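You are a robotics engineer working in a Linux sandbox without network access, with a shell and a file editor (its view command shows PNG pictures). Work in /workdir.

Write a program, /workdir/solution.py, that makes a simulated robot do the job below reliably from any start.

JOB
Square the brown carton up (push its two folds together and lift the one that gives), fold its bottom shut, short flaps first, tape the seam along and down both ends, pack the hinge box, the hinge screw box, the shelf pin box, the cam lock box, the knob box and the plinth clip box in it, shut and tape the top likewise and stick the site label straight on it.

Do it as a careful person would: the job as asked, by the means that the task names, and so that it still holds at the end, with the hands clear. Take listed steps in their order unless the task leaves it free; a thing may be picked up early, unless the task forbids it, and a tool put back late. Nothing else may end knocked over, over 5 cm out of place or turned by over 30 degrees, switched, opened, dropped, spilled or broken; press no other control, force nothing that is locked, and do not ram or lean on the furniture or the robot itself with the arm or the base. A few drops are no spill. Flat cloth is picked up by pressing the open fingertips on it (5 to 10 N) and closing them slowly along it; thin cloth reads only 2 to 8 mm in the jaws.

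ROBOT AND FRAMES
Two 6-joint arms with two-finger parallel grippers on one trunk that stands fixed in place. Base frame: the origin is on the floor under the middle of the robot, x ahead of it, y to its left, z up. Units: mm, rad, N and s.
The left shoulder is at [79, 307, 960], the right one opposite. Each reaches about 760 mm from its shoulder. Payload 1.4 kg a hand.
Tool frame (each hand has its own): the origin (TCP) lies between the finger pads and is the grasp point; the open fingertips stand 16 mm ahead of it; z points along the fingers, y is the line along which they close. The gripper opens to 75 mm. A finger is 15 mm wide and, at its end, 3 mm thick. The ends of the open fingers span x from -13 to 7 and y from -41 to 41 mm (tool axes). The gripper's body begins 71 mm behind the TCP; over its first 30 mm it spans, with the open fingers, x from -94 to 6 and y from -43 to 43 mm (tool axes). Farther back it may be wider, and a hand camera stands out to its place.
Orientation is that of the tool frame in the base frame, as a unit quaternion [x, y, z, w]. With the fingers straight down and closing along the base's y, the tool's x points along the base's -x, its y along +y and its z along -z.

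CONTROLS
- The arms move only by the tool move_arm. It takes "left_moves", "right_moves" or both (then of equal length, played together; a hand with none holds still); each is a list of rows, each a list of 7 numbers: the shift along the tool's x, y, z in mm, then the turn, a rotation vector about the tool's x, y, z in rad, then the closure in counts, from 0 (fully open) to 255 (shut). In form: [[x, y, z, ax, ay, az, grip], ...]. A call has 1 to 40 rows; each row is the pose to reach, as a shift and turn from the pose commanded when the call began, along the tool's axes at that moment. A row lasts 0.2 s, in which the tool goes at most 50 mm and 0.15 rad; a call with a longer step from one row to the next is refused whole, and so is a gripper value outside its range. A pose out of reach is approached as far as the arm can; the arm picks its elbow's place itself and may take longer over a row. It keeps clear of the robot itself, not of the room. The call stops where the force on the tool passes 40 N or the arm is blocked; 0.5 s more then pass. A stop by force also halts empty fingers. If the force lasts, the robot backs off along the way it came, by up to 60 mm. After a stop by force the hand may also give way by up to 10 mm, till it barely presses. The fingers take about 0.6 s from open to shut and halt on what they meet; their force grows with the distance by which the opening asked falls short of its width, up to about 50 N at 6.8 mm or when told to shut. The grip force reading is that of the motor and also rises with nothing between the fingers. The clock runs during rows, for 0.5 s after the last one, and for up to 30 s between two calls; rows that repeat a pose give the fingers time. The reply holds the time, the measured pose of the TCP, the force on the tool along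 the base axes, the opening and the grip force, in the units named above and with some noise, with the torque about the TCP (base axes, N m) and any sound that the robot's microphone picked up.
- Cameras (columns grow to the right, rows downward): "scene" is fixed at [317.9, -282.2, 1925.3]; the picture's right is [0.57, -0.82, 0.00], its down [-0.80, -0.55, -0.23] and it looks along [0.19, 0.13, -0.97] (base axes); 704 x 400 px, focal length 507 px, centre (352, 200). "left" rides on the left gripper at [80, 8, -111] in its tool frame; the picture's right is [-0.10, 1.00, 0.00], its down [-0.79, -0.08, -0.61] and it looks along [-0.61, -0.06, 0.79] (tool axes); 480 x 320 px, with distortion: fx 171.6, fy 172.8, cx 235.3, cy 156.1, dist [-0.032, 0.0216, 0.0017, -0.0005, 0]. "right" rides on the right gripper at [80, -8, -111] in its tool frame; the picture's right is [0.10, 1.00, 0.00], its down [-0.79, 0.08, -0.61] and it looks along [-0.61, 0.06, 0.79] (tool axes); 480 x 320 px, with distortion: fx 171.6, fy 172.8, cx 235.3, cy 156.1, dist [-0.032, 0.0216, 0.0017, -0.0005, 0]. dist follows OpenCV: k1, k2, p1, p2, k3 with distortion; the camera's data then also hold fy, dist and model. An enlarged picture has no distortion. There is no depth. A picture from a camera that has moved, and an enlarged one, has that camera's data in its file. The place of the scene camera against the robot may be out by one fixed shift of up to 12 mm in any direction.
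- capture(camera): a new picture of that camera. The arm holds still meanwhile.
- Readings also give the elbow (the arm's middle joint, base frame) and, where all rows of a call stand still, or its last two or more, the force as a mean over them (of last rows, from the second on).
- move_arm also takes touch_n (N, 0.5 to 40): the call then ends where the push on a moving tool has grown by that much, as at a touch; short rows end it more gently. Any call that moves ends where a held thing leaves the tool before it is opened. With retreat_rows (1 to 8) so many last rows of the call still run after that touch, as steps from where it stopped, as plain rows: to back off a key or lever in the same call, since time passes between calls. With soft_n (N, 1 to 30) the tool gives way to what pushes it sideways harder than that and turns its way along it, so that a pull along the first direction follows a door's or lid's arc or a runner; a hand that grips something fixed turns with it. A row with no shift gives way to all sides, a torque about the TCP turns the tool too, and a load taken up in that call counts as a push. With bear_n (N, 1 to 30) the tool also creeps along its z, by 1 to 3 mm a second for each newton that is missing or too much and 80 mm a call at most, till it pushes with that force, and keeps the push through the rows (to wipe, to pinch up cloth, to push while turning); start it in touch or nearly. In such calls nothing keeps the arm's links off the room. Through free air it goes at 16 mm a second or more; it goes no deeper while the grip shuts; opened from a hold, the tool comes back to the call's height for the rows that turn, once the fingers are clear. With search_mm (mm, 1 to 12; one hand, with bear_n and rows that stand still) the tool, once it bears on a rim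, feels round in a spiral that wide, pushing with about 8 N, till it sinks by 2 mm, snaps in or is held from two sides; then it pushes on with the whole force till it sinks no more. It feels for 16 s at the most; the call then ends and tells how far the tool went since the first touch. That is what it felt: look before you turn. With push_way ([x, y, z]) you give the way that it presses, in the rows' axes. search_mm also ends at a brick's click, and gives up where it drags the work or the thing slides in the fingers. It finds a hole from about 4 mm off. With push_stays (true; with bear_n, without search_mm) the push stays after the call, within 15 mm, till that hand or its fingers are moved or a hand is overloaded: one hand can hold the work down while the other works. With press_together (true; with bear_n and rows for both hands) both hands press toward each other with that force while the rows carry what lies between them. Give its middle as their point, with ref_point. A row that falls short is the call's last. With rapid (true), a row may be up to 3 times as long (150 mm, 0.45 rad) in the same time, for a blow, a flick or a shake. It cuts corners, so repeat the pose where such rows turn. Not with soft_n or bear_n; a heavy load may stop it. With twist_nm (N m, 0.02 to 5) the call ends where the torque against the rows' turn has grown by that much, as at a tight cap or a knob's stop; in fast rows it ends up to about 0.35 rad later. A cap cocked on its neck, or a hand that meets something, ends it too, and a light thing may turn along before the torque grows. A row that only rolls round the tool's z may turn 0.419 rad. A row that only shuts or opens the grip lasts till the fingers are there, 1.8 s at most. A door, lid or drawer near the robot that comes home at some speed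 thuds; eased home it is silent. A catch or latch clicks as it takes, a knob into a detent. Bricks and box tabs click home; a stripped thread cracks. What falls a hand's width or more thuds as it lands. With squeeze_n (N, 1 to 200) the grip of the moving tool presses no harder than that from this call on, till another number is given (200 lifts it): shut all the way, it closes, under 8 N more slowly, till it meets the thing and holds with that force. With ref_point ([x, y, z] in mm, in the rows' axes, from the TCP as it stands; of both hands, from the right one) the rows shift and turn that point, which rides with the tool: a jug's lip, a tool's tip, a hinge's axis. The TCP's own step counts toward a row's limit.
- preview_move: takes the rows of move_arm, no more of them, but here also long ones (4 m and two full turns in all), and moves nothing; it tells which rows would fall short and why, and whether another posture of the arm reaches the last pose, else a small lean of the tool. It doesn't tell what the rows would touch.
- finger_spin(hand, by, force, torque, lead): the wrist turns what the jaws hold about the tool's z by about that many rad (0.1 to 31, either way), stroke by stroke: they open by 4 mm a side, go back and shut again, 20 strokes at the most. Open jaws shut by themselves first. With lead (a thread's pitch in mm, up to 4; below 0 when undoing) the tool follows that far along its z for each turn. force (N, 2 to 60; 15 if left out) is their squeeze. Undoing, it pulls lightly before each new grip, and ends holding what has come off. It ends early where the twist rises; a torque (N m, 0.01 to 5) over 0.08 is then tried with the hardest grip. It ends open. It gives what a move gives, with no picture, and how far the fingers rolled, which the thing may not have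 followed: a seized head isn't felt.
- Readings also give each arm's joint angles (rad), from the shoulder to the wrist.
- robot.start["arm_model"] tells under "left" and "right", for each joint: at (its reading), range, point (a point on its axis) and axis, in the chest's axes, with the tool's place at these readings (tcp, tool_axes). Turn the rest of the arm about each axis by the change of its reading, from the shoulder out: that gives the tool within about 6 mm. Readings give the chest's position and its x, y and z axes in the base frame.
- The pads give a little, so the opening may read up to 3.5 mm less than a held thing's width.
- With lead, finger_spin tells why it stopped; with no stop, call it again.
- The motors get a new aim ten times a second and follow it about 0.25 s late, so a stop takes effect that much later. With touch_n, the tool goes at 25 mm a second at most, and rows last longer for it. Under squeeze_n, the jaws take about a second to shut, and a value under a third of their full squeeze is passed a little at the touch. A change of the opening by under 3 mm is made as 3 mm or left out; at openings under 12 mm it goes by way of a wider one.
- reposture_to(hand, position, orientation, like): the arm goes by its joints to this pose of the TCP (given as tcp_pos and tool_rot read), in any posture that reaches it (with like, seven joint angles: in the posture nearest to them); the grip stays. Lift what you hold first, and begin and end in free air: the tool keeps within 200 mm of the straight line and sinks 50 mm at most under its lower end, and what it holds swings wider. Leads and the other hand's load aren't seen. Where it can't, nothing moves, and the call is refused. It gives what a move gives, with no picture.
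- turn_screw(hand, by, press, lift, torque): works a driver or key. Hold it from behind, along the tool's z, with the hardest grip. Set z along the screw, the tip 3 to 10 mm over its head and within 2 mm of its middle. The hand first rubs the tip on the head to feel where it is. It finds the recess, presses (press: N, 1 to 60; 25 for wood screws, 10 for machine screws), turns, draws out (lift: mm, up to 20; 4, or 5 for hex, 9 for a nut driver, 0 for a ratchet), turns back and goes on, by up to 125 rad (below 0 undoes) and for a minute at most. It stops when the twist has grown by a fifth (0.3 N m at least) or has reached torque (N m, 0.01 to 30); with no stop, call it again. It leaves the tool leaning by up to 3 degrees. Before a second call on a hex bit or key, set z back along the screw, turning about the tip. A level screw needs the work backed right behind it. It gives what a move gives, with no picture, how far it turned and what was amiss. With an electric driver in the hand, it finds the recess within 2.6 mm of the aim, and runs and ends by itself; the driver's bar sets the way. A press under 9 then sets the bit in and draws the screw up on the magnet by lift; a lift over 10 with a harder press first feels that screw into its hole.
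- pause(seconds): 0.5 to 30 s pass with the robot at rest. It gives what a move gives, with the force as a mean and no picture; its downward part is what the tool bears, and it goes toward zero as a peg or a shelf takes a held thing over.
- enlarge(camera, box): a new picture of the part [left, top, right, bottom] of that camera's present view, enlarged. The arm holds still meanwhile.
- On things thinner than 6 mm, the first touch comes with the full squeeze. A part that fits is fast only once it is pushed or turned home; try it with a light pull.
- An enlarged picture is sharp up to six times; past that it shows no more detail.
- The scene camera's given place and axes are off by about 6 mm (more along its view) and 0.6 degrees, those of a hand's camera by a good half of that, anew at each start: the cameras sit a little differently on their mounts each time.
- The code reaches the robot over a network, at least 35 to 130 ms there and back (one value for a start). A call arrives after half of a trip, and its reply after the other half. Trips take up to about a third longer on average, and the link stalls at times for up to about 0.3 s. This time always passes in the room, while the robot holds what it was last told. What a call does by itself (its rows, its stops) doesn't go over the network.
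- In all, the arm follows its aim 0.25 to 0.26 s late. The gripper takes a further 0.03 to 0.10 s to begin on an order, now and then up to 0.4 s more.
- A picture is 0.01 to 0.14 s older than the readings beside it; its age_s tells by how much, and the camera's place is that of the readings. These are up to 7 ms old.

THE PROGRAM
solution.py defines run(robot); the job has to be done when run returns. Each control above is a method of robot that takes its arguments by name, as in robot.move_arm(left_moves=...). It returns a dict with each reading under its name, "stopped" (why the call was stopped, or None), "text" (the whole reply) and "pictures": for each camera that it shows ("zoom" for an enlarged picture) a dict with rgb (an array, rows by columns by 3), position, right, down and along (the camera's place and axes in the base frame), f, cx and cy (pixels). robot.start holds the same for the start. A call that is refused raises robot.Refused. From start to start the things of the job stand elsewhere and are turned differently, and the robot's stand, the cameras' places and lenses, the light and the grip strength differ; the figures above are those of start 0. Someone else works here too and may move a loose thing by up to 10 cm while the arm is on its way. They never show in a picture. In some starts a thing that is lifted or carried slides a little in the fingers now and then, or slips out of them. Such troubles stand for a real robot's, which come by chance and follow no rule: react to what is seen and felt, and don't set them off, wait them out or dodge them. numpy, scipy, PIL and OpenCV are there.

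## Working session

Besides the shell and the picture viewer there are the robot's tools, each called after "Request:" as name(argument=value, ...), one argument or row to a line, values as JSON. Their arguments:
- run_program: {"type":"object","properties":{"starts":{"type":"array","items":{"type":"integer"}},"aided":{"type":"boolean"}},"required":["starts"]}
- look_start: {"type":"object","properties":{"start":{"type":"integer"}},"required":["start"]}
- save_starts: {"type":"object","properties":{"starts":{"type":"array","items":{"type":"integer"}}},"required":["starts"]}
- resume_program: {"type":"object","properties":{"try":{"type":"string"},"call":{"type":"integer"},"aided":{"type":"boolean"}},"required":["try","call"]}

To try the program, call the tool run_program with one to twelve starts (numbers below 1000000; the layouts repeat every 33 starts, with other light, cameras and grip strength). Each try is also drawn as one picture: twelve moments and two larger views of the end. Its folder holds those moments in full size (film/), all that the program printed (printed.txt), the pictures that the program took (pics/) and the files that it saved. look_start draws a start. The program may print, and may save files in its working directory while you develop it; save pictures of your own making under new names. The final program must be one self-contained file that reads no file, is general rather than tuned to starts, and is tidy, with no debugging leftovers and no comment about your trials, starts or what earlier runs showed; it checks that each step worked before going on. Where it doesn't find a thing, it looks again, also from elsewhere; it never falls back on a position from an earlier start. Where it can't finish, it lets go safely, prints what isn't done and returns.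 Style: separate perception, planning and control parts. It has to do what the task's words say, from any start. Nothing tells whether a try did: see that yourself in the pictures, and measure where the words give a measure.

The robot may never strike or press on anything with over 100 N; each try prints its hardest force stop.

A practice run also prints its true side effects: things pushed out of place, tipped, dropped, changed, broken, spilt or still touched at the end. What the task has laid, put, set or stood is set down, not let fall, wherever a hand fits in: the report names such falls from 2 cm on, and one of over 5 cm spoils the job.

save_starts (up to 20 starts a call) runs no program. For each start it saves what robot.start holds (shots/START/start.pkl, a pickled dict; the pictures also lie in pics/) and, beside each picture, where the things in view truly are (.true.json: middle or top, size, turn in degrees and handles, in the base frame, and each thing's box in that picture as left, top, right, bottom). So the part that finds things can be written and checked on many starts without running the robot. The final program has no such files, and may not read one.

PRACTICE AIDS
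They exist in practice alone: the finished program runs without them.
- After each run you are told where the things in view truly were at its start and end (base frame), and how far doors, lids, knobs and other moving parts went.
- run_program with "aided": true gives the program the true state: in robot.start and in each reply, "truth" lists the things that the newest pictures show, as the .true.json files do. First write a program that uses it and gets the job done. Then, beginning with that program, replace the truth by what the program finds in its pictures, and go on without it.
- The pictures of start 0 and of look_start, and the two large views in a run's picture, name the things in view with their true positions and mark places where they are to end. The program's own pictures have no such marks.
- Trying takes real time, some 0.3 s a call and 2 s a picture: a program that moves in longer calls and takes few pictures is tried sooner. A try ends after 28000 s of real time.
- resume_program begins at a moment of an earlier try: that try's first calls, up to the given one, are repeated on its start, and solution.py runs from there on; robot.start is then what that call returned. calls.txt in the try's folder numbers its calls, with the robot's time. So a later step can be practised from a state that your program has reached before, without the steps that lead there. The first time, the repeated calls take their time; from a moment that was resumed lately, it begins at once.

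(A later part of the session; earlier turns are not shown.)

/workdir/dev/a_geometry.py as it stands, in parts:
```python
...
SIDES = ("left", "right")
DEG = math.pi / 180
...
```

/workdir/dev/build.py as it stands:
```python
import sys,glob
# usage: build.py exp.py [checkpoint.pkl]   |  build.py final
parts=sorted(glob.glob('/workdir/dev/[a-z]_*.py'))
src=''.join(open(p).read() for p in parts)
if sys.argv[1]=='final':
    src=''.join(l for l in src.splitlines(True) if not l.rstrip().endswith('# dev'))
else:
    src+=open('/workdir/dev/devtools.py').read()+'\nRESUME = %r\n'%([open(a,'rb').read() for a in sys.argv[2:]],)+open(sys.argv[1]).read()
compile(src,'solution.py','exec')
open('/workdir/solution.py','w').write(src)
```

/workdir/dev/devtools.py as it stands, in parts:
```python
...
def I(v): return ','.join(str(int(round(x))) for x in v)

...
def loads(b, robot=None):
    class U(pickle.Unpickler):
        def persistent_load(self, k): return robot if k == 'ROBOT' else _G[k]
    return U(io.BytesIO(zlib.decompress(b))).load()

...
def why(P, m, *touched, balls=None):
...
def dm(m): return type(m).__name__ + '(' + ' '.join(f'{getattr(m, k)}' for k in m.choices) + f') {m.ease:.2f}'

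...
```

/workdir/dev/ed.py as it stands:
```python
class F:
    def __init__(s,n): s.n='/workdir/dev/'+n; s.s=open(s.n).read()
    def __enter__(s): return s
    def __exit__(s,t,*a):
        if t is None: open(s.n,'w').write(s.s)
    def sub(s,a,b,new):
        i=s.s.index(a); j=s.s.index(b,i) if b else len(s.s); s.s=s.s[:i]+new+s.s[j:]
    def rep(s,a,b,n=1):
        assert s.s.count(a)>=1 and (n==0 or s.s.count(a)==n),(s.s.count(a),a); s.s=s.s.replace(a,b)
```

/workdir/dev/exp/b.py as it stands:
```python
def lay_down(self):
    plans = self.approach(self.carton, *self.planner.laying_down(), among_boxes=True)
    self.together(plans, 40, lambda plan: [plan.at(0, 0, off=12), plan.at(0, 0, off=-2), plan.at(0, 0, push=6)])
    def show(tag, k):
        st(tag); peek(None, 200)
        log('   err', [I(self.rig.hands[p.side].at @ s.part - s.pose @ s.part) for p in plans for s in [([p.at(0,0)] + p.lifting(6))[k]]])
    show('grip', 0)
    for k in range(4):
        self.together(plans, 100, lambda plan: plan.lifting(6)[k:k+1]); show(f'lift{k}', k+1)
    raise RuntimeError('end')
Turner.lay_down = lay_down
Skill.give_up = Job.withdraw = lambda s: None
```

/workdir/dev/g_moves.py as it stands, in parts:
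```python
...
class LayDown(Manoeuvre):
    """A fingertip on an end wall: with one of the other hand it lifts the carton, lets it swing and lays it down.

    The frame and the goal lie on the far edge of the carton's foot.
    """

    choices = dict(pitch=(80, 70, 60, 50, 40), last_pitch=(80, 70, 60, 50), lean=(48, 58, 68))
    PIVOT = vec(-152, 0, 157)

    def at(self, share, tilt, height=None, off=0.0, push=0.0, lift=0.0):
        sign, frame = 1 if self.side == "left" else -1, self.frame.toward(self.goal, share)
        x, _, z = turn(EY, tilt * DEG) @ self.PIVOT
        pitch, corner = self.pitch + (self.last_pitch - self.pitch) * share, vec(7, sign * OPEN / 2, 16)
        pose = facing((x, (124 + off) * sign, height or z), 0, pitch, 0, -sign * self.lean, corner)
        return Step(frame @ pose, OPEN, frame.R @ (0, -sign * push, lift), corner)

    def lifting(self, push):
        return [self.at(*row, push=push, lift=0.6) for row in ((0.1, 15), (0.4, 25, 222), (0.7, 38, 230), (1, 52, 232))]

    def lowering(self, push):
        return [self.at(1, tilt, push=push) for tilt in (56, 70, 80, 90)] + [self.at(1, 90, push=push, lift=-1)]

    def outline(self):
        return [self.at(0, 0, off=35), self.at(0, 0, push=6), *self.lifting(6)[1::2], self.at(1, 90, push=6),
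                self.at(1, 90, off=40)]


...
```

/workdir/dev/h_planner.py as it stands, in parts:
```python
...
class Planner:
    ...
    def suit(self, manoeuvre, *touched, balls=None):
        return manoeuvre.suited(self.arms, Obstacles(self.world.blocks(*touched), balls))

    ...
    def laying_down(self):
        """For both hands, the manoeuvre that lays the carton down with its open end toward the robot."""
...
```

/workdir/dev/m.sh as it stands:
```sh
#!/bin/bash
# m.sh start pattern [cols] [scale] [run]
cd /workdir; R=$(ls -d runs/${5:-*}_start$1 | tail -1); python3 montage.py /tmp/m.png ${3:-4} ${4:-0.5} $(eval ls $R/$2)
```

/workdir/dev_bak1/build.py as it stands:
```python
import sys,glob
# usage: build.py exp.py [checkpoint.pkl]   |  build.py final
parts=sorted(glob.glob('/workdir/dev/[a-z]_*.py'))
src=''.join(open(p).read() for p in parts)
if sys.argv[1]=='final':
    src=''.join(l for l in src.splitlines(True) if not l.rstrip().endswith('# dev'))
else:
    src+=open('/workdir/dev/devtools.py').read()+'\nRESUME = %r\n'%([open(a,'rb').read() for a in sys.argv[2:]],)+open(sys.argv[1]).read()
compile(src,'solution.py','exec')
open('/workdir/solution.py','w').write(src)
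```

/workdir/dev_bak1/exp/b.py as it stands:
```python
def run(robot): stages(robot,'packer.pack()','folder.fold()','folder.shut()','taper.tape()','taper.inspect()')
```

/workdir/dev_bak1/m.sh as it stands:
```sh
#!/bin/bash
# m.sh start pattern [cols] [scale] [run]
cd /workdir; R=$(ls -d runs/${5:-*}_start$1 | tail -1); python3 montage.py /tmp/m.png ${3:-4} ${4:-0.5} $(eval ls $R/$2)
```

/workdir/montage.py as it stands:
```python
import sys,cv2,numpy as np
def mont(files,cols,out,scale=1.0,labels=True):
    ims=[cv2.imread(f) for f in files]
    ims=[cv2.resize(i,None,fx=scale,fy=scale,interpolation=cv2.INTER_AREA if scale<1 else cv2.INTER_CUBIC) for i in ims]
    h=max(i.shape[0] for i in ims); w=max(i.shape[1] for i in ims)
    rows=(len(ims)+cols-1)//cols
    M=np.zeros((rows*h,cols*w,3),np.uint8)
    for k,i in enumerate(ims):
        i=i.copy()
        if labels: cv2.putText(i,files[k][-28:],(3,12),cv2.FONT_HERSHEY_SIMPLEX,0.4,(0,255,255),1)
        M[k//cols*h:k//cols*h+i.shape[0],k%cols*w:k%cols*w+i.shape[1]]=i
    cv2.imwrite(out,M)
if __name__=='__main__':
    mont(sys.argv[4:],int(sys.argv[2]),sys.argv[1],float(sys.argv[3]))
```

```bash
cd /workdir && cat dev/h_planner.py && sed -n '1,/^class Glance/p' dev/g_moves.py && cat dev/devtools.py
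```

```text
# ======================================================================================
# Planning: where to do what
# ======================================================================================

class Planner:
    """Suits the manoeuvres to the world and picks the places for them."""

    GOOD = 0.45
    WORK_X, WORK_Y, WORK_YAW = 460.0, -255.0, 22 * DEG

    def __init__(self, arms, world):
        self.arms, self.world = arms, world

    def suit(self, manoeuvre, *touched, balls=None):
        return manoeuvre.suited(self.arms, Obstacles(self.world.blocks(*touched), balls))

    def supposing(self, **things):
        """A planner for the world as it would be with these things changed."""
        world = copy.copy(self.world)
        vars(world).update(things)
        return Planner(self.arms, world)

    def room_round(self, balls, *touched):
        """The least distance of some balls from what stands on the table."""
        return Obstacles(self.world.blocks(*touched)[1:]).gaps(balls).min()

    def places(self, xs, ys, yaws):
        return [Pose.flat(x, y, self.world.height, yaw) for x, y, yaw in itertools.product(xs, ys, yaws)]

    def squaring(self, *gone):
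        """The anchor and the fork that open the carton where it lies, and the ease of it all."""
        carton = self.world.carton
        base = carton.base()

        @functools.cache
        def after_shift(shift):
            swept = np.vstack([carton.opened(spread * DEG, shift).balls() for spread in (75, 145)])
            room = self.room_round(swept, carton, *gone) / 12
            square = carton.opened(math.pi / 2, shift)
            strayed = square.supposed(place=square.place.moved((-10, -30, 0)))
            return room if room < 0 else min(room, self.standing_up(square).ease, self.standing_up(strayed).ease + 0.3)

        @functools.cache
        def suited(kind, shift, along):
            return self.suit(kind(base, shift=shift, along=along, spread=carton.spread / DEG), carton, *gone)

        def ease_of(option):
            found = min(after_shift(option[0]), ((base @ (option[1], 125, 0))[0] - self.world.edge - 15) / 10)
            for kind in (Anchor, Fork):
                found = found - 1 if found < 0 else min(found, suited(kind, *option).ease)
            return found

        options = itertools.product((0, 25, 50, 75, 100), (0, -18, 18, -32, 32))
        best, found = choose(options, ease_of, lambda option: option[0] / 500 + abs(option[1]) / 300)
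        return suited(Anchor, *best), suited(Fork, *best), found

    def making_room(self, good_enough):
        """Where the gun and then the flat carton have to go for the squaring; None for each that may stay."""
        carton, gun = self.world.carton, self.world.gun
        if self.squaring()[2] > good_enough:
            return None, None

        def ease_of(place):
            moved = carton.supposed(place=place)
            if place is carton.place:
                return min(self.GOOD, self.squaring(gun)[2]) / self.GOOD
            found = min(self.room_round(moved.balls(), carton, gun) / 10, (place.p[0] - self.world.edge - 95) / 10)
            found = found if found < 0 else min(found, *(slide.ease for slide in self.sliding(place, gun)))
            found = found if found < 0 else min(found, self.supposing(carton=moved).squaring(gun)[2])
            return min(self.GOOD, found) / self.GOOD

        x, y, _ = carton.place.p
        places = self.places(x + vec(0, -35, 35, -70, 70, 100), y + vec(0, -25, -50, 25, 50),
                             {carton.place.yaw, np.clip(carton.place.yaw, -3 * DEG, 8 * DEG)})
        place, _ = choose([carton.place, *places], ease_of,
                          lambda place: 0.1 * (place is not carton.place) + carton.place.gap(place)[0] / 500)
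        later = self.supposing(carton=carton.supposed(place=place))
        blocked = later.squaring()[2] < 0.8 * min(self.GOOD, later.squaring(gun)[2])
        blocked |= place is not carton.place and Obstacles(gun.blocks()).gaps(later.world.carton.balls()).min() < 8
        return self.gun_aside(later) if blocked else None, None if place is carton.place else place

    def sliding(self, goal, *gone):
        carton = self.world.carton
        return [self.suit(Slide(carton.place, goal=goal, side=side), carton, *gone) for side in SIDES]

    def carrying_gun(self, goal):
        """The manoeuvre that lays the gun down at a goal; its ease takes in the room that the gun has there."""
        gun = self.world.gun
        balls = gun.load(goal).balls
        room = min(self.room_round(balls, gun) / 15, (balls[:, 0].min() - self.world.edge + 25) / 20)
        if room < 0:
            return GunCarry(gun.place, ease=room - 1)
        carry = self.suit(GunCarry(gun.place, goal=goal), gun)
        return carry.varied(ease=min(room, carry.ease))

    def gun_aside(self, later):
        gun = self.world.gun

        def ease_of(place):
            moved = gun.supposed(place=place)
            found = min(self.carrying_gun(place).ease, later.room_round(gun.load(place).balls, gun) / 15)
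            found = found if found < 0 else min(found, later.supposing(gun=moved).squaring()[2])
            return min(self.GOOD, found) / self.GOOD

        x, y, _ = gun.place.p
        places = self.places(x + vec(0, -50, 40, -100), y - vec(30, 60, 90, 120), vec(15, 0, -15) * DEG)
        return choose(places, ease_of, lambda place: np.dot(gun.place.gap(place), (1 / 500, 0.2)))[0]

    def holding_gun(self, place):
        return self.suit(GunHold(place), self.world.gun)

    def gun_parking(self):
        """Where to lay the gun so that it can be taken for taping and is out of the carton's way."""
        world = self.world
        carton = Obstacles(world.carton.blocks())

        def ease_of(place):
            found = min(1, (carton.gaps(Gun.load(place).balls).min() - 30) / 30)
            for manoeuvre in (self.holding_gun, self.carrying_gun):
                found = found - 1 if found < 0 else min(found, manoeuvre(place).ease)
            return found

        places = self.places(range(380, 501, 30), range(-490, -611, -30), vec(35, 45, 55, 65) * DEG)
        return choose(places, ease_of, lambda place: math.dist(place.p[:2], (410, -550)) / 400)[0]

    def gun_return(self):
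        """Where to put the gun back: as it was found, or as near to that as the hand has room for."""
        home = self.world.gun.home
        places = self.places(*home.p[:2, None] + vec(0, -18, 18), home.yaw + vec(0, 12, -12) * DEG)
        return choose(places, lambda place: min(1, self.carrying_gun(place).ease / self.GOOD),
                      lambda place: np.dot(home.gap(place), (0.01, 1)))[0]

    def work_place(self):
        """Where to stand the carton: near the place that suits both arms best, and clear of everything."""
        world = self.world
        standing = world.carton.supposed(lying=False, spread=math.pi / 2, place=Pose()).balls()
        obstacles = Obstacles(world.blocks(world.carton)[1:] + world.gun.supposed(place=world.gun.home).blocks())

        def ease_of(place):
            return min(1, obstacles.gaps(placed(place, standing)).min() / 30, (place.p[0] - world.edge - 100) / 20)

        places = self.places(self.WORK_X + np.arange(-45, 31, 15), self.WORK_Y + np.arange(-45, 46, 15), [self.WORK_YAW])
        return choose(places, ease_of, lambda place: math.dist(place.p[:2], (self.WORK_X, self.WORK_Y)) / 100)[0]

    def standing_up(self, carton):
        edge = carton.place.stepped((carton.depth(), -85 * math.cos(carton.spread), 0))
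        length = carton.depth() + Carton.HALF_HEIGHT + Carton.FLAP
        goal = self.work_place().stepped(-StandUp.LANDING)
        return self.suit(StandUp(edge, goal=goal, length=length), carton)

    def dragging(self):
        """The manoeuvre that takes the standing carton to its work place; None if it is near enough."""
        carton, goal = self.world.carton, self.work_place()
        shift, angle = carton.place.gap(goal)
        if shift < 18 and angle < 3.5 * DEG:
            return None
        return self.suit(Drag(carton.crease(Carton.NEAR), goal=carton.supposed(place=goal).crease(Carton.NEAR)), carton)

    def laying_down(self):
        """For both hands, the manoeuvre that lays the carton down with its open end toward the robot."""
        world, carton = self.world, self.world.carton
        foot = carton.place.stepped((Carton.HALF_WIDTH, 0, 0))

        @functools.cache
        def suited(goal, side):
            return self.suit(LayDown(foot, goal=goal, side=side), carton)

        def ease_of(goal):
            laid = carton.laid_down(goal)
            found = min(1, self.room_round(laid.balls(), carton) / 40, (laid.corners()[:, 0].min() - world.edge - 5) / 20)
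            for side in SIDES:
                found = found - 1 if found < 0 else min(found, suited(goal, side).ease)
            return found if found < 0 else min(found, self.standing_up(laid).ease)

        goals = self.places(range(290, 441, 25), range(-200, -291, -30), vec(5, 14) * DEG)
        best, _ = choose(goals, ease_of, lambda goal: math.dist(goal.p[:2], (365, -245)) / 400)
        return [suited(best, side) for side in SIDES]

    def taking_box(self, box, sides=("right",), **given):
        options = [self.suit(BoxGrasp(end, box=box, side=side, **given), box) for side in sides for end in box.ends()]
        return max(options, key=lambda grasp: grasp.ease - (abs(grasp.pitch - 84) / 4 + abs(grasp.lean) + abs(grasp.twist)) / 100)

    def fetching(self, box, pitch):
        """The grasps that bring a box into the right hand at this pitch: that one alone, or by way of another place."""
        plain = dict(lean=0, twist=0)
        direct = self.taking_box(box, pitch=pitch, **plain)
        if direct.ease > self.GOOD:
            return [direct]
        first = self.taking_box(box, SIDES)

        def laying(goal):
            return self.suit(first.varied(frame=goal, **plain), box)

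        def ease_of(goal):
            found = min(1, self.room_round(box.load(goal).balls, box) / 30, (goal.p[0] - self.world.edge - 45) / 15)
            found = found - 2 if found < 0 else min(found, laying(goal).ease)
            return found - 1 if found < 0 else min(found, self.taking_box(box.supposed(place=goal), pitch=pitch, **plain).ease)

        yaws = vec(0, -25, 25, -55, 55, -85, 85) * DEG
        goals = self.places(range(270, 541, 30), range(-90, 211, 30), yaws) + self.places(*box.place.p[:2, None], yaws)
        goal, found = choose(goals, ease_of, lambda goal: math.dist(goal.p[:2], (380, 0)) / 500 + abs(goal.yaw) / 10)
        return [direct] if direct.ease > min(first.ease, found) else [first, laying(goal).varied(ease=found)]

    def next_box(self):
        """The grasps for the first of the loose boxes that the hands have room to fetch."""
        pitch, plans = 55 if len(self.world.carton.contents) < 2 else 84, []
        for box in self.world.loose_boxes():
            plans.append(self.fetching(box, pitch))
            if min(grasp.ease for grasp in plans[-1]) > 0.2:
                break
        return max(plans, key=lambda plan: min(grasp.ease for grasp in plan))

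    def slot(self, box):
        """Where the next box goes in the carton: two rows from the right wall on, then on top of these.

        The left end stays empty, so that its flap can be bent far enough in.
        """
        contents = self.world.carton.contents
        row, side = contents[len(contents) % 2::2], 1 if len(contents) % 2 else -1
        if len(row) < 2:
            y, z = sum(each.length + 3 for each in row) + box.length / 2 - 111, 7
        else:
            y, z = -14, 6 + max(each.height for each in row)
        return Pose.flat(side * (box.width / 2 + 4.5), y, z, -math.pi / 2)

    def stowing(self, grasp):
        carton = self.world.carton
        return self.suit(Stow(carton.place, slot=self.slot(grasp.box), grasp=grasp.grasp()), carton)

    def labelling(self):
        """How to take the label, and how to lay it along the seam on the near half of the carton's top."""
        world = self.world
        close_work = self.supposing(carton=world.carton.supposed(place=world.carton.place.moved(-6 * EZ)))

        @functools.cache
        def suited(side, twist, roll, way):
            place = world.carton.top() @ Pose.flat(-40, 0, 2 - Label.HEIGHT, way * DEG)
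            hold = dict(side=side, twist=twist, roll=roll)
            grasp = self.suit(LabelGrasp(world.label.place, **hold), world.label)
            return grasp, close_work.suit(LabelLaying(place, **hold))

        options = [("left", 0, 90, -90), ("left", 0, -90, -90), ("left", -15, 90, -90), ("left", -30, 90, -90),
                   ("right", -45, 90, 90), ("right", -60, 90, 90), ("right", -30, 90, 90), ("right", 0, -90, -90)]
        best, _ = choose(options, lambda option: min(each.ease for each in suited(*option)),
                         lambda option: 0.04 * options.index(option))
        return suited(*best)

    def dabbing(self):
        label, carton = self.world.label, self.world.carton
        return self.suit(Dab(Pose.flat(*label.place.p[:2], carton.top().p[2] + 2, carton.place.yaw)), carton)


# ======================================================================================
# Planning: the manoeuvres (their angles are in degrees)
# ======================================================================================

def sin(degrees):
    return math.sin(degrees * DEG)


def cos(degrees):
    return math.cos(degrees * DEG)


def tilted(point, axis, degrees):
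    return Pose(point, turn(axis, degrees * DEG))


class Manoeuvre:
    """The steps of one hand in a frame. Its choices, each listed best first, are made to suit the room."""

    side, choices = "right", {}

    def __init__(self, frame, **given):
        self.frame, self.ease = frame, 0.0
        vars(self).update(given)

    def varied(self, **changes):
        return type(self)(**{**vars(self), **changes})

    def step(self, pose, opening, force=NO_FORCE, part=TIP):
        return Step(self.frame @ pose, opening, self.frame.R @ force, part)

    def load(self):
        return Load()

    def outline(self):
        """Enough of its steps to judge the room that it needs; the first is where it begins."""
        raise NotImplementedError

    def balls(self, arm):
        """Balls that cover the arm all through its outline."""
        return np.vstack([arm_balls(arm, arm.joints(step.pose), np.vstack([hand_balls(step.opening), self.load().balls]))
                          for step in self.outline()])

    def suited(self, arms, obstacles):
        """The same manoeuvre with its open choices made and its ease rated."""
        free = {name: values for name, values in self.choices.items() if name not in vars(self)}

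        def variant(ranks):
            return self.varied(**{name: free[name][rank] for name, rank in zip(free, ranks)})

        def ease_of(ranks):
            trial = variant(ranks)
            return ease(arms[trial.side], trial.outline(), obstacles, trial.load())

        options = itertools.product(*(range(len(values)) for values in free.values()))
        best, found = choose(options, ease_of, lambda ranks: 0.06 * sum(ranks))
        return variant(best).varied(ease=found)


class Glance(Manoeuvre):


# ---------------- development aids (not part of the final program) ----------------
import traceback, pickle, json, time, sys, io, zlib
np.set_printoptions(precision=1, suppress=True, linewidth=170)
_LOG = ['']; DRY = False; STRICT = False; _G = globals()
def log(*a):
    _LOG.append(' '.join(f'{x:.2f}' if isinstance(x, float) else str(x) for x in a))
    with open('log.txt', 'w') as f: f.write('\n'.join(_LOG) + '\n')
def I(v): return ','.join(str(int(round(x))) for x in v)

class Spy:
    def __init__(self, robot, n0=0):
        self._r = robot; self.n = n0; self.Refused = robot.Refused; self.start = robot.start
        self.truth = {t['name']: t for t in robot.start.get('truth', [])}; self.fresh = list(self.truth); self.clock = 0
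    def __getattr__(self, name):
        f = getattr(self._r, name)
        def call(**k):
            r = f(**k); self.n += 1
            self.clock = r.get('clock', self.clock)
            if r.get('truth'):
                self.truth.update({t['name']: t for t in r['truth']}); self.fresh = [t['name'] for t in r['truth']]
            extra = [l for l in r['text'].split('\n') if not l.startswith(('clock', 'left_', 'right_', 'chest', 'taken', 'left joints', 'right joints', 'stops so far'))]
            if extra and name not in ('enlarge',): log('   !!', self.n, ' | '.join(extra).replace('; the commanded pose is now the measured one','').replace(', approached as far as the arm can',''))
            if r.get('stopped') and STRICT: raise RuntimeError(r['stopped'])
            return r
        return call

class _P(pickle.Pickler):
    def persistent_id(self, o):
        if isinstance(o, type) and _G.get(o.__name__) is o and o.__name__ != 'Rotation': return o.__name__
        if isinstance(o, Spy): return 'ROBOT'
def dumps(o):
    b = io.BytesIO(); _P(b).dump(o); return zlib.compress(b.getvalue(), 3)
def loads(b, robot=None):
    class U(pickle.Unpickler):
        def persistent_load(self, k): return robot if k == 'ROBOT' else _G[k]
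    return U(io.BytesIO(zlib.decompress(b))).load()

def checkpoint(job, name):
    job.rig.note(job.rig.robot.pause(seconds=0.5))
    for v in job.eyes.wide.values(): v.rgb = None
    with open(f'cp_{name}.pkl', 'wb') as f: f.write(dumps((job.rig.robot.n, job)))
    log('== checkpoint', name, 'call', job.rig.robot.n, f't{job.rig.robot.clock:.0f}')

def begin(robot):
    spy = Spy(robot)
    if not RESUME: job = Job(spy)
    else:
        spy.n, job = min((loads(b, spy) for b in RESUME), key=lambda c: sum(math.dist(h.read.p, robot.start[s + '_tcp_pos']) for s, h in c[1].rig.hands.items())); job.equip(); [vars(h).setdefault('thing', None) for h in job.rig.hands.values()]; job.world.boxes.sort(key=lambda b: [k[0] for k in Box.KINDS].index(b.name))
    _G['JOB'] = job
    return job

def st(tag, sides=SIDES):
    rig = JOB.rig
    log(f'[{rig.robot.n}] {tag}', *[f'| {s[0]} tip {I(h.at @ TIP)} lag {I(h.at.p - h.aim.p)} push {I(h.push())} g{h.gap:.1f}' for s, h in rig.hands.items() if s in sides])

def zoom(centre, radius, camera='scene'):
    v = JOB.eyes.whole(camera); c = np.array(centre, float)
    return JOB.eyes.view(camera, [c + v.pose.R[:, 1] * radius, c - v.pose.R[:, 1] * radius])

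def carton_truth():
    r = JOB.rig.robot; T = r.truth; out = []
    for n in sorted(r.fresh):
        t = T[n]
        if n == 'brown carton': out.append(f"carton {I(t['centre'])} yaw {t['yaw']} tilt {t['tilt']}")
        elif 'carton' in n and 'now' in t and (abs(t['now']) > 1.5): out.append(''.join(w[0] for w in n.split()[2:]) + f" {t['now']:.0f}")
    if out: log('    truth:', ', '.join(out))

def why(P, m, *touched, balls=None):
    arm = P.arms[m.side]; w = P.world; worst = (9, '')
    groups = {'table': w.blocks()[:1], 'stand': list(w.STAND), **{t.name[:6]: t.blocks() for t in w.things() if t.name not in [x.name for x in touched]}}
    for k, s in enumerate(m.outline()):
        r = arm.room(s.pose); q = arm.joints(s.pose)
        worst = min(worst, (r / 12 / DEG, f'step{k} joints {None if q is None else I(q / DEG)}'))
        if q is None: continue
        worst = min(worst, (arm.room(arm.aim(s, m.load())) / 6 / DEG, f'step{k} aim'))
        B = arm_balls(arm, q, np.vstack([hand_balls(s.opening), m.load().balls])); want = wanted_gaps(B)
        for n, b in groups.items():
            g = Obstacles(b).gaps(B); i = np.argmin(g / want); worst = min(worst, (g[i] / want[i], f'step{k} ball{i} {n} {g[i]:.0f}mm'))
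        if balls is not None:
            g = Obstacles(w.STAND[:1], balls).gaps(B); i = np.argmin(g / want); worst = min(worst, (g[i] / want[i] + 1e-6, f'step{k} ball{i} balls {g[i]:.0f}mm'))
    return worst[1]
def dm(m): return type(m).__name__ + '(' + ' '.join(f'{getattr(m, k)}' for k in m.choices) + f') {m.ease:.2f}'

PEEK = True; SAVE = True
def peek(centre=None, radius=230):
    if PEEK and not DRY and JOB.world.carton.place:
        c = JOB.world.carton; v = zoom(c.place.p + (0, 0, 100) if centre is None else centre, radius); carton_truth()
        cv2.imwrite(f'peek_{JOB.rig.robot.n:04d}.jpg', v.rgb[..., ::-1])
def overlay(v,things=(),scale=1.0,hid=True):
    im=v.rgb[...,::-1].copy()
    if hid: im[v.hidden>0.5]=(im[v.hidden>0.5]*0.7+np.array([70,0,70])).clip(0,255)
    for t in things:
        if t.place:
            for s in t.solids():
                p=v.project(t.place@s)
                if np.abs(p).max()<5000: cv2.polylines(im,[cv2.convexHull((p*8).round().astype(np.int32))],True,(0,255,0),1,cv2.LINE_AA,3)
    return cv2.resize(im,None,fx=scale,fy=scale,interpolation=cv2.INTER_AREA)
def seen(t, was, views, last, fits):
    extra = f' spread {t.spread / DEG:.0f} flaps {I(t.flaps / DEG)}' if isinstance(t, Carton) else ''
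    text = f'  saw {t.name} by {"".join(v.camera[0] for v in views)} {last} ' + (f'at {I(t.place.p[:2])}/{t.place.yaw / DEG:.0f} moved {I(t.place.p[:2] - was.p[:2])}/{(t.place.yaw - was.yaw) / DEG:.1f}{extra}' if fits else 'FAILED')
    if 'JOB' not in _G: return print(text)
    n = JOB.rig.robot.n; log(f'[{n}]' + text)
    if SAVE:
        cv2.imwrite(f'saw_{n:04d}.jpg', np.hstack([overlay(v, [t], 320 / v.size[1]) for v in views]))
        slim = [copy.copy(v) for v in views]
        for v in slim: vars(v).pop('tone', None)
        open(f'saw_{n:04d}.pkl', 'wb').write(dumps((t.supposed(place=was), slim)))
FIRST = None; LAST = 99
def dev_step(job, k, step):
    if k < (getattr(job, 'at_step', 0) if FIRST is None else FIRST) or k > LAST + 1: return False
    if k > getattr(job, 'at_step', 0): job.at_step = k; checkpoint(job, f'{k:02d}'); _LOG[-1] += ' -> ' + step.__name__
    return k <= LAST
```

```bash
cd /workdir && cat dev/a_geometry.py | sed -n '1,140p' | grep -n "def facing" -A 14 ; cat dev/b_arm.py; cat > /tmp/t.py <<'E'
exec(open('/workdir/dev/off.py').read()); exec(open('/workdir/dev/devtools.py').read())
n,job=loads(open('/workdir/runs/073_start3/cp_10.pkl','rb').read())
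P=job.planner; c=job.world.carton
plans=P.laying_down()
print(I(plans[0].goal.p), plans[0].goal.yaw/DEG, job.world.edge)
for side in SIDES:
  for lean in (30,38,48,58):
    for pitch in (100,90,80,70,60,50,40):
        m=P.suit(LayDown(plans[0].frame, goal=plans[0].goal, side=side, lean=lean,pitch=pitch), c)
        print(side, dm(m), why(P,m,c))
E
export OMP_NUM_THREADS=1; python3 /tmp/t.py
```

```text
112:def facing(point, heading, pitch, roll=0.0, lean=0.0, part=(0, 0, 0)):
113-    """The pose that brings a part of a hand to a point; the angles are in degrees.
114-
115-    At pitch 90 the fingers point down, at roll 0 the camera is underneath, and the lean is a last
116-    turn about the x axis.
117-    """
118-    level = Pose.aimed(point, EX, -EZ).R @ turn(EZ, roll * DEG)
119-    axes = turn(EX, lean * DEG) @ turn(EZ, heading * DEG) @ turn(EY, pitch * DEG) @ level
120-    return Pose(point, axes).stepped(np.negative(part))
121-
122-
123-def ring(radius, count=12):
124-    angles = np.arange(count) * 2 * math.pi / count
125-    return radius * np.column_stack([np.cos(angles), np.sin(angles), np.zeros(count)])
126-


# A waypoint of a hand: its pose, its opening, and the force that a part of it exerts there.
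Step = collections.namedtuple("Step", "pose opening force part", defaults=(None, NO_FORCE, TIP))

# What a hand carries, in its tool frame: balls that cover it, its weight and its centre of mass.
Load = collections.namedtuple("Load", "balls weight balance", defaults=(np.zeros((0, 4)), 0.0, TIP))


class Arm:
    """An arm's kinematics, with the errors by which the real arm differs from its readings.

    The joints are swing, shoulder, elbow, pitch, yaw and roll. The errors are a small turn and
    shift of each joint's frame and of the camera's seat; the joints also sag and have some play.
    """

    SHOULDER_OUT, UPPER_ARM, FOREARM, FOREARM_RISE, WRIST_LINK = 20.0, 264.0, 245.0, 60.0, 74.0
    LINKS = np.array([(0, 0, 0), (SHOULDER_OUT, 0, 0), (0, 0, UPPER_ARM), (FOREARM, 0, FOREARM_RISE),
                      (WRIST_LINK, 0, 0), (0, 0, 0)])
    AXES = np.array([EZ, EY, EY, EY, EZ, EX])
    WRIST_TO_TCP = vec(44.0, 0.0, 166.3)
    TOOL = Pose.aimed((0, 0, 0), EX, -EZ).stepped(WRIST_TO_TCP)
    LOW = vec(-2.58, -1.535, 0.035, -1.535, -1.535, -2.059)
    HIGH = vec(2.58, 2.059, 3.054, 1.535, 1.535, 2.059)
    USUAL = vec(0.0, 0.2, 1.9, 0.4, 0.0, 0.0)
    STIFFNESS = vec(80, 80, 80, 10, 10, 10) * 1000.0
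    SAG, PLAY = vec(0, 0.3, 0, 1.1, 0, 0) * DEG / 300, vec(0, 0.1, 0.25, 0.2, 0.25, 0.15) * DEG
    ERROR_SPREAD = np.ravel(np.array([(0.3, 0.7, 0.5, 7, 3, 2), (0.1, 0.4, 0.1, 0.5, 0.5, 3), (0.1, 0.3, 0.1, 0.5, 0.5, 1),
                                      (0.1, 2.0, 0.1, 1.5, 0.5, 0.5), (0.2, 0.6, 2.0, 1.5, 0.5, 0.5),
                                      (2.5, 0.3, 0.8, 3, 0.5, 0.5), (0.25, 0.25, 0.25, 3, 2.5, 2.5)]) * np.repeat((DEG, 1), 3))

    def __init__(self, side):
        self.side = side
        self.base = vec(60, 300 if side == "left" else -300, 960)
        self.errors = np.zeros(len(self.ERROR_SPREAD))
        self.offsets = np.zeros(6)

    def set_errors(self, errors):
        self.errors = errors
        self.offsets = self.joints(self.real_chain(self.USUAL)[1]) - self.USUAL

    def joints(self, tool):
        """The joint angles of the ideal arm for a tool pose; None if it is too far."""
        wrist = tool @ -self.WRIST_TO_TCP - self.base
        swing = math.atan2(wrist[1], wrist[0])
        c, s = math.cos(swing), math.sin(swing)
        local = np.array([[c, s, 0], [-s, c, 0], [0, 0, 1]]) @ tool.R
        yaw = math.asin(max(-1.0, min(1.0, local[1, 2])))
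        pitch = math.atan2(-local[2, 2], local[0, 2])
        up = vec(math.sin(pitch), 0, math.cos(pitch))
        roll = math.atan2(up @ local[:, 1], -up @ local[:, 0])
        out = math.hypot(wrist[0], wrist[1]) - self.SHOULDER_OUT - self.WRIST_LINK * math.cos(pitch)
        high = wrist[2] + self.WRIST_LINK * math.sin(pitch)
        fore, reach = math.hypot(self.FOREARM, self.FOREARM_RISE), math.hypot(out, high)
        cos_bend = (reach ** 2 - self.UPPER_ARM ** 2 - fore ** 2) / (2 * self.UPPER_ARM * fore)
        if abs(cos_bend) >= 1:
            return None
        bend = math.acos(cos_bend)
        shoulder = math.atan2(out, high) - math.atan2(fore * math.sin(bend), self.UPPER_ARM + fore * cos_bend)
        elbow = bend + math.atan2(self.FOREARM_RISE, self.FOREARM)
        return vec(swing, shoulder, elbow, pitch - shoulder - elbow + math.pi / 2, yaw, roll)

    def room(self, tool):
        """How far (rad) the tightest joint is from its end; below zero if the pose can't be had."""
        q = self.joints(tool)
        if q is None:
            return -1.0
        read = q - self.offsets
        stretch = min(q[2], read[2]) - math.atan2(self.FOREARM_RISE, self.FOREARM) - 0.25
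        return min((read - self.LOW).min(), (self.HIGH - read).min(), stretch, math.pi / 2 - 0.03 - abs(q[4]))

    def chain(self, q, errors=None):
        """The frames of the six joints, and the tool's pose."""
        frame, frames = Pose(self.base), []
        for k, angle in enumerate(q - vec(0, 0, math.pi / 2, 0, 0, 0)):
            link = Pose(self.LINKS[k], spun(self.AXES[k] * angle))
            frame = frame @ (link if errors is None else displaced(link, errors[6 * k:6 * k + 6]))
            frames.append(frame)
        return frames, frame @ self.TOOL

    def lines(self, frames):
        """A point and the direction of each joint's axis."""
        return np.array([f.p for f in frames]), np.array([f.R @ axis for f, axis in zip(frames, self.AXES)])

    def real_chain(self, q):
        frames, tool = self.chain(q)
        points, axes = self.lines(frames)
        levers = -np.cross(axes, tool @ (-40, 0, -110) - points)[:, 2]
        return self.chain(q + self.SAG * levers + self.PLAY * np.tanh(levers / 10), self.errors)

    def real(self, read):
        """Where the tool is when it is read at this pose."""
        q = self.joints(read)
        return read if q is None else self.real_chain(q)[1]

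    def reading(self, tool):
        """The pose to command so that the tool really gets to this one."""
        read = self.chain(self.joints(tool) - self.offsets)[1]
        for _ in range(2):
            read = tool @ self.real(read).inv() @ read
        return read

    def camera(self, read, told):
        """The real pose of the hand's camera, and the twist of it that each error makes."""
        frames, tool = self.real_chain(self.joints(read))
        camera = tool @ displaced(read.inv() @ told, self.errors[36:])
        pairs = zip(frames + [camera], [Pose()] + frames[:-1] + [tool])
        return camera, np.vstack([frame_twists(Pose(frame.p, parent.R)) for frame, parent in pairs])

    def levers(self, tool, part):
        """The torque on each joint for a unit force of a part of the hand along each axis."""
        points, axes = self.lines(self.chain(self.joints(tool))[0])
        return np.cross(axes, tool @ part - points)

    def aim(self, step, load):
        """The pose to aim at so that the soft arm, with its load, stands at the step and exerts its force."""
        q = self.joints(step.pose)
        if q is None or not (load.weight or np.any(step.force)):
            return step.pose
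        torques = self.levers(step.pose, step.part) @ step.force + self.levers(step.pose, load.balance)[:, 2] * load.weight
        return self.chain(q + torques / self.STIFFNESS)[1]

    def push(self, tool, aim, part, load):
        """The force that a part of the hand exerts when the arm is held off its aim like this."""
        torques = (self.joints(aim) - self.joints(tool)) * self.STIFFNESS - self.levers(tool, load.balance)[:, 2] * load.weight
        trust = vec(1, 1, 1, 4, 4, 4)
        return np.linalg.lstsq(self.levers(tool, part) * trust[:, None], torques * trust, rcond=None)[0]


def frame_twists(frame):
    """Unit turns about a frame's axes and unit shifts along them, as twists about the origin."""
    axes = frame.R.T
    return np.block([[axes, np.cross(frame.p, axes)], [np.zeros((3, 3)), axes]])


def displaced(frame, error):
    """A frame turned about its origin and shifted by six small values along its parent's axes."""
    return Pose(frame.p + error[3:], spun(error[:3]) @ frame.R)
390,-290,743 5.0 345.8925424114035
left LayDown(100 80 30) -5.77 step1 joints None
left LayDown(90 80 30) -5.77 step1 joints None
left LayDown(80 50 30) -1.63 step4 aim
left LayDown(70 70 30) -1.13 step3 joints None
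left LayDown(60 50 30) -1.63 step4 aim
left LayDown(50 50 30) -1.63 step4 aim
left LayDown(40 50 30) -1.63 step4 aim
left LayDown(100 50 38) 0.90 step1 joints -47,58,40,49,-23,-72
left LayDown(90 50 38) 1.00 step4 joints -44,55,51,22,10,-59
left LayDown(80 50 38) 1.00 step4 joints -44,55,51,22,10,-59
left LayDown(70 50 38) 1.00 step4 joints -44,55,51,22,10,-59
left LayDown(60 50 38) 1.00 step4 joints -44,55,51,22,10,-59
left LayDown(50 50 38) 1.00 step4 joints -44,55,51,22,10,-59
left LayDown(40 50 38) 1.00 step4 joints -44,55,51,22,10,-59
left LayDown(100 60 48) 1.00 step4 joints -40,54,56,16,-6,-61
left LayDown(90 60 48) 1.00 step4 joints -40,54,56,16,-6,-61
left LayDown(80 60 48) 1.00 step4 joints -40,54,56,16,-6,-61
left LayDown(70 60 48) 1.00 step4 joints -40,54,56,16,-6,-61
left LayDown(60 60 48) 1.00 step4 joints -40,54,56,16,-6,-61
left LayDown(50 60 48) 1.00 step4 joints -40,54,56,16,-6,-61
left LayDown(40 60 48) 1.00 step4 joints -40,54,56,16,-6,-61
left LayDown(100 70 58) 1.00 step4 joints -35,55,58,9,-23,-64
left LayDown(90 70 58) 1.00 step4 joints -35,55,58,9,-23,-64
left LayDown(80 70 58) 1.00 step4 joints -35,55,58,9,-23,-64
left LayDown(70 70 58) 1.00 step4 joints -35,55,58,9,-23,-64
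left LayDown(60 70 58) 1.00 step4 joints -35,55,58,9,-23,-64
left LayDown(50 70 58) 1.00 step4 joints -35,55,58,9,-23,-64
left LayDown(40 70 58) 1.00 step4 joints -35,55,58,9,-23,-64
right LayDown(100 80 30) -5.77 step0 joints None
right LayDown(90 80 30) -5.77 step0 joints None
right LayDown(80 80 30) -5.77 step0 joints None
right LayDown(70 80 30) -1.45 step4 joints None
right LayDown(60 60 30) 1.00 step0 joints -30,45,58,79,41,-44
right LayDown(50 60 30) 1.00 step5 joints -24,52,46,64,38,-15
right LayDown(40 60 30) 1.00 step5 joints -24,52,46,64,38,-15
right LayDown(100 80 38) -5.77 step0 joints None
right LayDown(90 80 38) -5.77 step0 joints None
right LayDown(80 80 38) -5.77 step0 joints None
right LayDown(70 80 38) -5.77 step0 joints None
right LayDown(60 80 38) -1.14 step4 joints None
right LayDown(50 50 38) 1.00 step0 joints -35,44,64,75,53,-43
right LayDown(40 50 38) 1.00 step0 joints -37,35,82,56,59,-36
right LayDown(100 80 48) -5.77 step0 joints None
right LayDown(90 80 48) -5.77 step0 joints None
right LayDown(80 80 48) -5.77 step0 joints None
right LayDown(70 80 48) -5.77 step0 joints None
right LayDown(60 80 48) -5.77 step0 joints None
right LayDown(50 80 48) -1.09 step3 joints None
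right LayDown(40 50 48) 1.00 step0 joints -39,44,69,70,64,-39
right LayDown(100 80 58) -5.77 step0 joints None
right LayDown(90 80 58) -5.77 step0 joints None
right LayDown(80 80 58) -5.77 step0 joints None
right LayDown(70 80 58) -5.77 step0 joints None
right LayDown(60 80 58) -5.77 step0 joints None
right LayDown(50 80 58) -5.77 step0 joints None
right LayDown(40 50 58) 0.29 step0 joints -40,56,54,89,69,-45
```

```bash
cd /workdir/dev && python3 - <<'E'
from ed import *
with F('g_moves.py') as f:
    f.rep("choices = dict(pitch=(80, 70, 60, 50, 40), last_pitch=(80, 70, 60, 50), lean=(48, 58, 68))","choices = dict(pitch=(70, 60, 50, 40), last_pitch=(70, 60, 50, 40), lean=(42, 47))")
E
python3 build.py exp/b.py ../runs/073_start3/cp_10.pkl
```

```text
(no output)
```

Request:
resume_program(
  try="073_start3",
  call=247,
  aided=true,
)

```text
start 3: the program ran to its end; ended at 460 s after 16 calls; force stops 0; side effects: site carton right is still touched; site carton left is still touched; picture: runs/075_start3/film.png
truly, at the start (base frame, mm): brown carton middle [518.0, -265.0, 742.0], turned -86.0 degrees; hinge box middle [443.0, 200.0, 758.0], turned -129.0 degrees; brown carton inside top [473.0, -268.0, 828.0], turned -86.0 degrees; hinge screw box middle [398.0, 26.0, 756.0], turned -151.0 degrees; shelf pin box middle [428.0, -93.0, 754.0], turned -96.0 degrees; cam lock box middle [556.0, 168.0, 757.0], turned -64.0 degrees; knob box middle [546.0, 57.0, 759.0], turned -117.0 degrees; plinth clip box middle [525.0, -75.0, 757.0], turned -117.0 degrees; site label middle [726.0, -72.0, 815.0], turned -62.0 degrees; brown carton left bottom flap middle [426.0, -236.0, 749.0], turned to 0.0 degrees (shut 90.0, open 0.0); brown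 carton front bottom flap middle [424.0, -271.0, 742.0], turned to 0.0 degrees (shut 90.0, open 0.0); brown carton left wall middle [516.0, -230.0, 749.0], turned to 2.0 degrees (shut 90.0, open 0.0); brown carton back bottom flap middle [436.0, -441.0, 752.0], turned to 0.0 degrees (shut 90.0, open 0.0); brown carton back wall middle [529.0, -434.0, 752.0], turned to 178.0 degrees (shut 90.0, open 0.0); brown carton left top flap middle [605.0, -224.0, 749.0], turned to 0.0 degrees (shut 90.0, open 0.0); brown carton front top flap middle [611.0, -259.0, 742.0], turned to 0.0 degrees (shut 90.0, open 0.0)
truly, at the end (base frame, mm): brown carton middle [395.0, -283.0, 982.0], turned -81.0 degrees; hinge box middle [443.0, 200.0, 758.0], turned -129.0 degrees; brown carton inside top [474.0, -270.0, 927.0], turned -81.0 degrees; hinge screw box middle [398.0, 26.0, 756.0], turned -151.0 degrees; shelf pin box middle [428.0, -93.0, 754.0], turned -96.0 degrees; cam lock box middle [556.0, 168.0, 757.0], turned -64.0 degrees; knob box middle [546.0, 57.0, 759.0], turned -117.0 degrees; plinth clip box middle [525.0, -75.0, 757.0], turned -117.0 degrees; site label middle [726.0, -72.0, 815.0], turned -62.0 degrees; brown carton left bottom flap middle [464.0, -193.0, 930.0], turned to 90.4 degrees (shut 90.0, open 0.0); brown carton left wall middle [418.0, -156.0, 908.0], turned to 88.8 degrees (shut 90.0, open 0.0); brown carton right wall middle [454.0, -397.0, 902.0], turned to 88.8 degrees (shut 90.0, open 0.0); brown carton front bottom flap middle [459.0, -273.0, 968.0], turned to 90.3 degrees (shut 90.0, open 0.0); brown carton right top flap middle [375.0, -408.0, 860.0], turned to -0.0 degrees (shut 90.0, open 0.0); brown carton left top flap middle [339.0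, -167.0, 866.0], turned to 0.0 degrees (shut 90.0, open 0.0); brown carton front top flap middle [314.0, -294.0, 937.0], turned to 1.3 degrees (shut 90.0, open 0.0)
truly, parts that move: brown carton left bottom flap turns from 90 (shut) to 0 (open) degrees: 0 at the start, 0 to 90.8 on the way, 90.4 at the end; brown carton front bottom flap turns from 90 (shut) to 0 (open) degrees: 0 at the start, 0 to 90.3 on the way, 90.3 at the end; brown carton left wall turns from 90 (shut) to 0 (open) degrees: 2 at the start, 2 to 88.8 on the way, 88.8 at the end; brown carton back bottom flap turns from 90 (shut) to 0 (open) degrees: 0 at the start, 0 to 90.3 on the way, 90.3 at the end; brown carton back wall turns from 90 (shut) to 0 (open) degrees: 178 at the start, 178 to 178 on the way, 178 at the end; brown carton left top flap turns from 90 (shut) to 0 (open) degrees: 0 at the start, 0 to 0 on the way, 0 at the end; brown carton front top flap turns from 90 (shut) to 0 (open) degrees: 0 at the start, 0 to 1.3 on the way, 1.3 at the end; brown carton right bottom flap turns from 90 (shut) to 0 (open) degrees: 92.2 at the start, 91.3 to 92.2 on the way, 91.3 at the end
Stopped, since end. Not done: turn the carton over, pack the boxes, fold the top, tape the top, put the tape gun back, stick the label on, smooth the label down, take the hands away.
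```

```bash
cd /workdir && head -22 runs/075_start3/log.txt | cut -c1-260; dev/m.sh 3 'peek_*.jpg' 3 0.8
```

```text
plan LayDown(70 60 42) 1.00 LayDown(40 50 42) 1.00
[252]  saw carton by srl [0.37, 0.81, 0.82, 0.82] at 480,-288/20 moved 1,-1/-0.5 spread 90 flaps 90,90,90,90
[254] grip | l tip 392,-219,932 lag -5,24,-31 push 3,-6,0 g75.0 | r tip 455,-398,928 lag 12,-24,-8 push -3,5,1 g75.0
    truth: carton 403,-310,877 yaw -68.0 tilt 90, bbf 90, fbf 90, lbf 91, lw 89, rbf 92, rw 89
   err ['1,-3,4', '-3,4,-2']
[256] lift0 | l tip 423,-202,964 lag 0,27,-35 push 2,-5,1 g75.0 | r tip 477,-384,959 lag 10,-26,-13 push -3,5,2 g75.0
    truth: carton 424,-295,914 yaw -71.0 tilt 104, bbf 90, fbf 90, lbf 91, lw 89, rbf 92, rw 89
   err ['5,-2,2', '-3,4,-4']
[258] lift1 | l tip 408,-193,992 lag 2,26,-35 push 1,-5,1 g75.0 | r tip 453,-379,992 lag 12,-25,-12 push -3,5,2 g75.0
    truth: carton 401,-287,966 yaw -74.0 tilt 144, fbf 90, lbf 91, lw 89, rbf 92, rw 89
   err ['3,-3,0', '0,5,-2']
[260] lift2 | l tip 406,-190,997 lag 1,26,-37 push 1,-5,2 g75.0 | r tip 442,-376,1002 lag 13,-25,-11 push -3,5,2 g75.0
    truth: carton 395,-282,976 yaw -77.0 tilt 151, fbf 90, lbf 90, lw 89, rbf 91, rw 89
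   err ['-2,-4,-4', '2,5,-1']
[262] lift3 | l tip 413,-192,1007 lag 3,27,-28 push 1,-6,0 g75.0 | r tip 435,-381,1002 lag 11,-25,-13 push -3,5,2 g75.0
    truth: carton 395,-283,982 yaw -81.0 tilt 152, fbf 90, lbf 90, lw 89, rbf 91, rw 89
   err ['-4,-3,4', '1,5,-2']
GAVE UP 263 Traceback (most recent call last):
  File "solution.py", line 2865, in run
    self.persist(*step)
    ~~~~~~~~~~~~^^^^^^^
```

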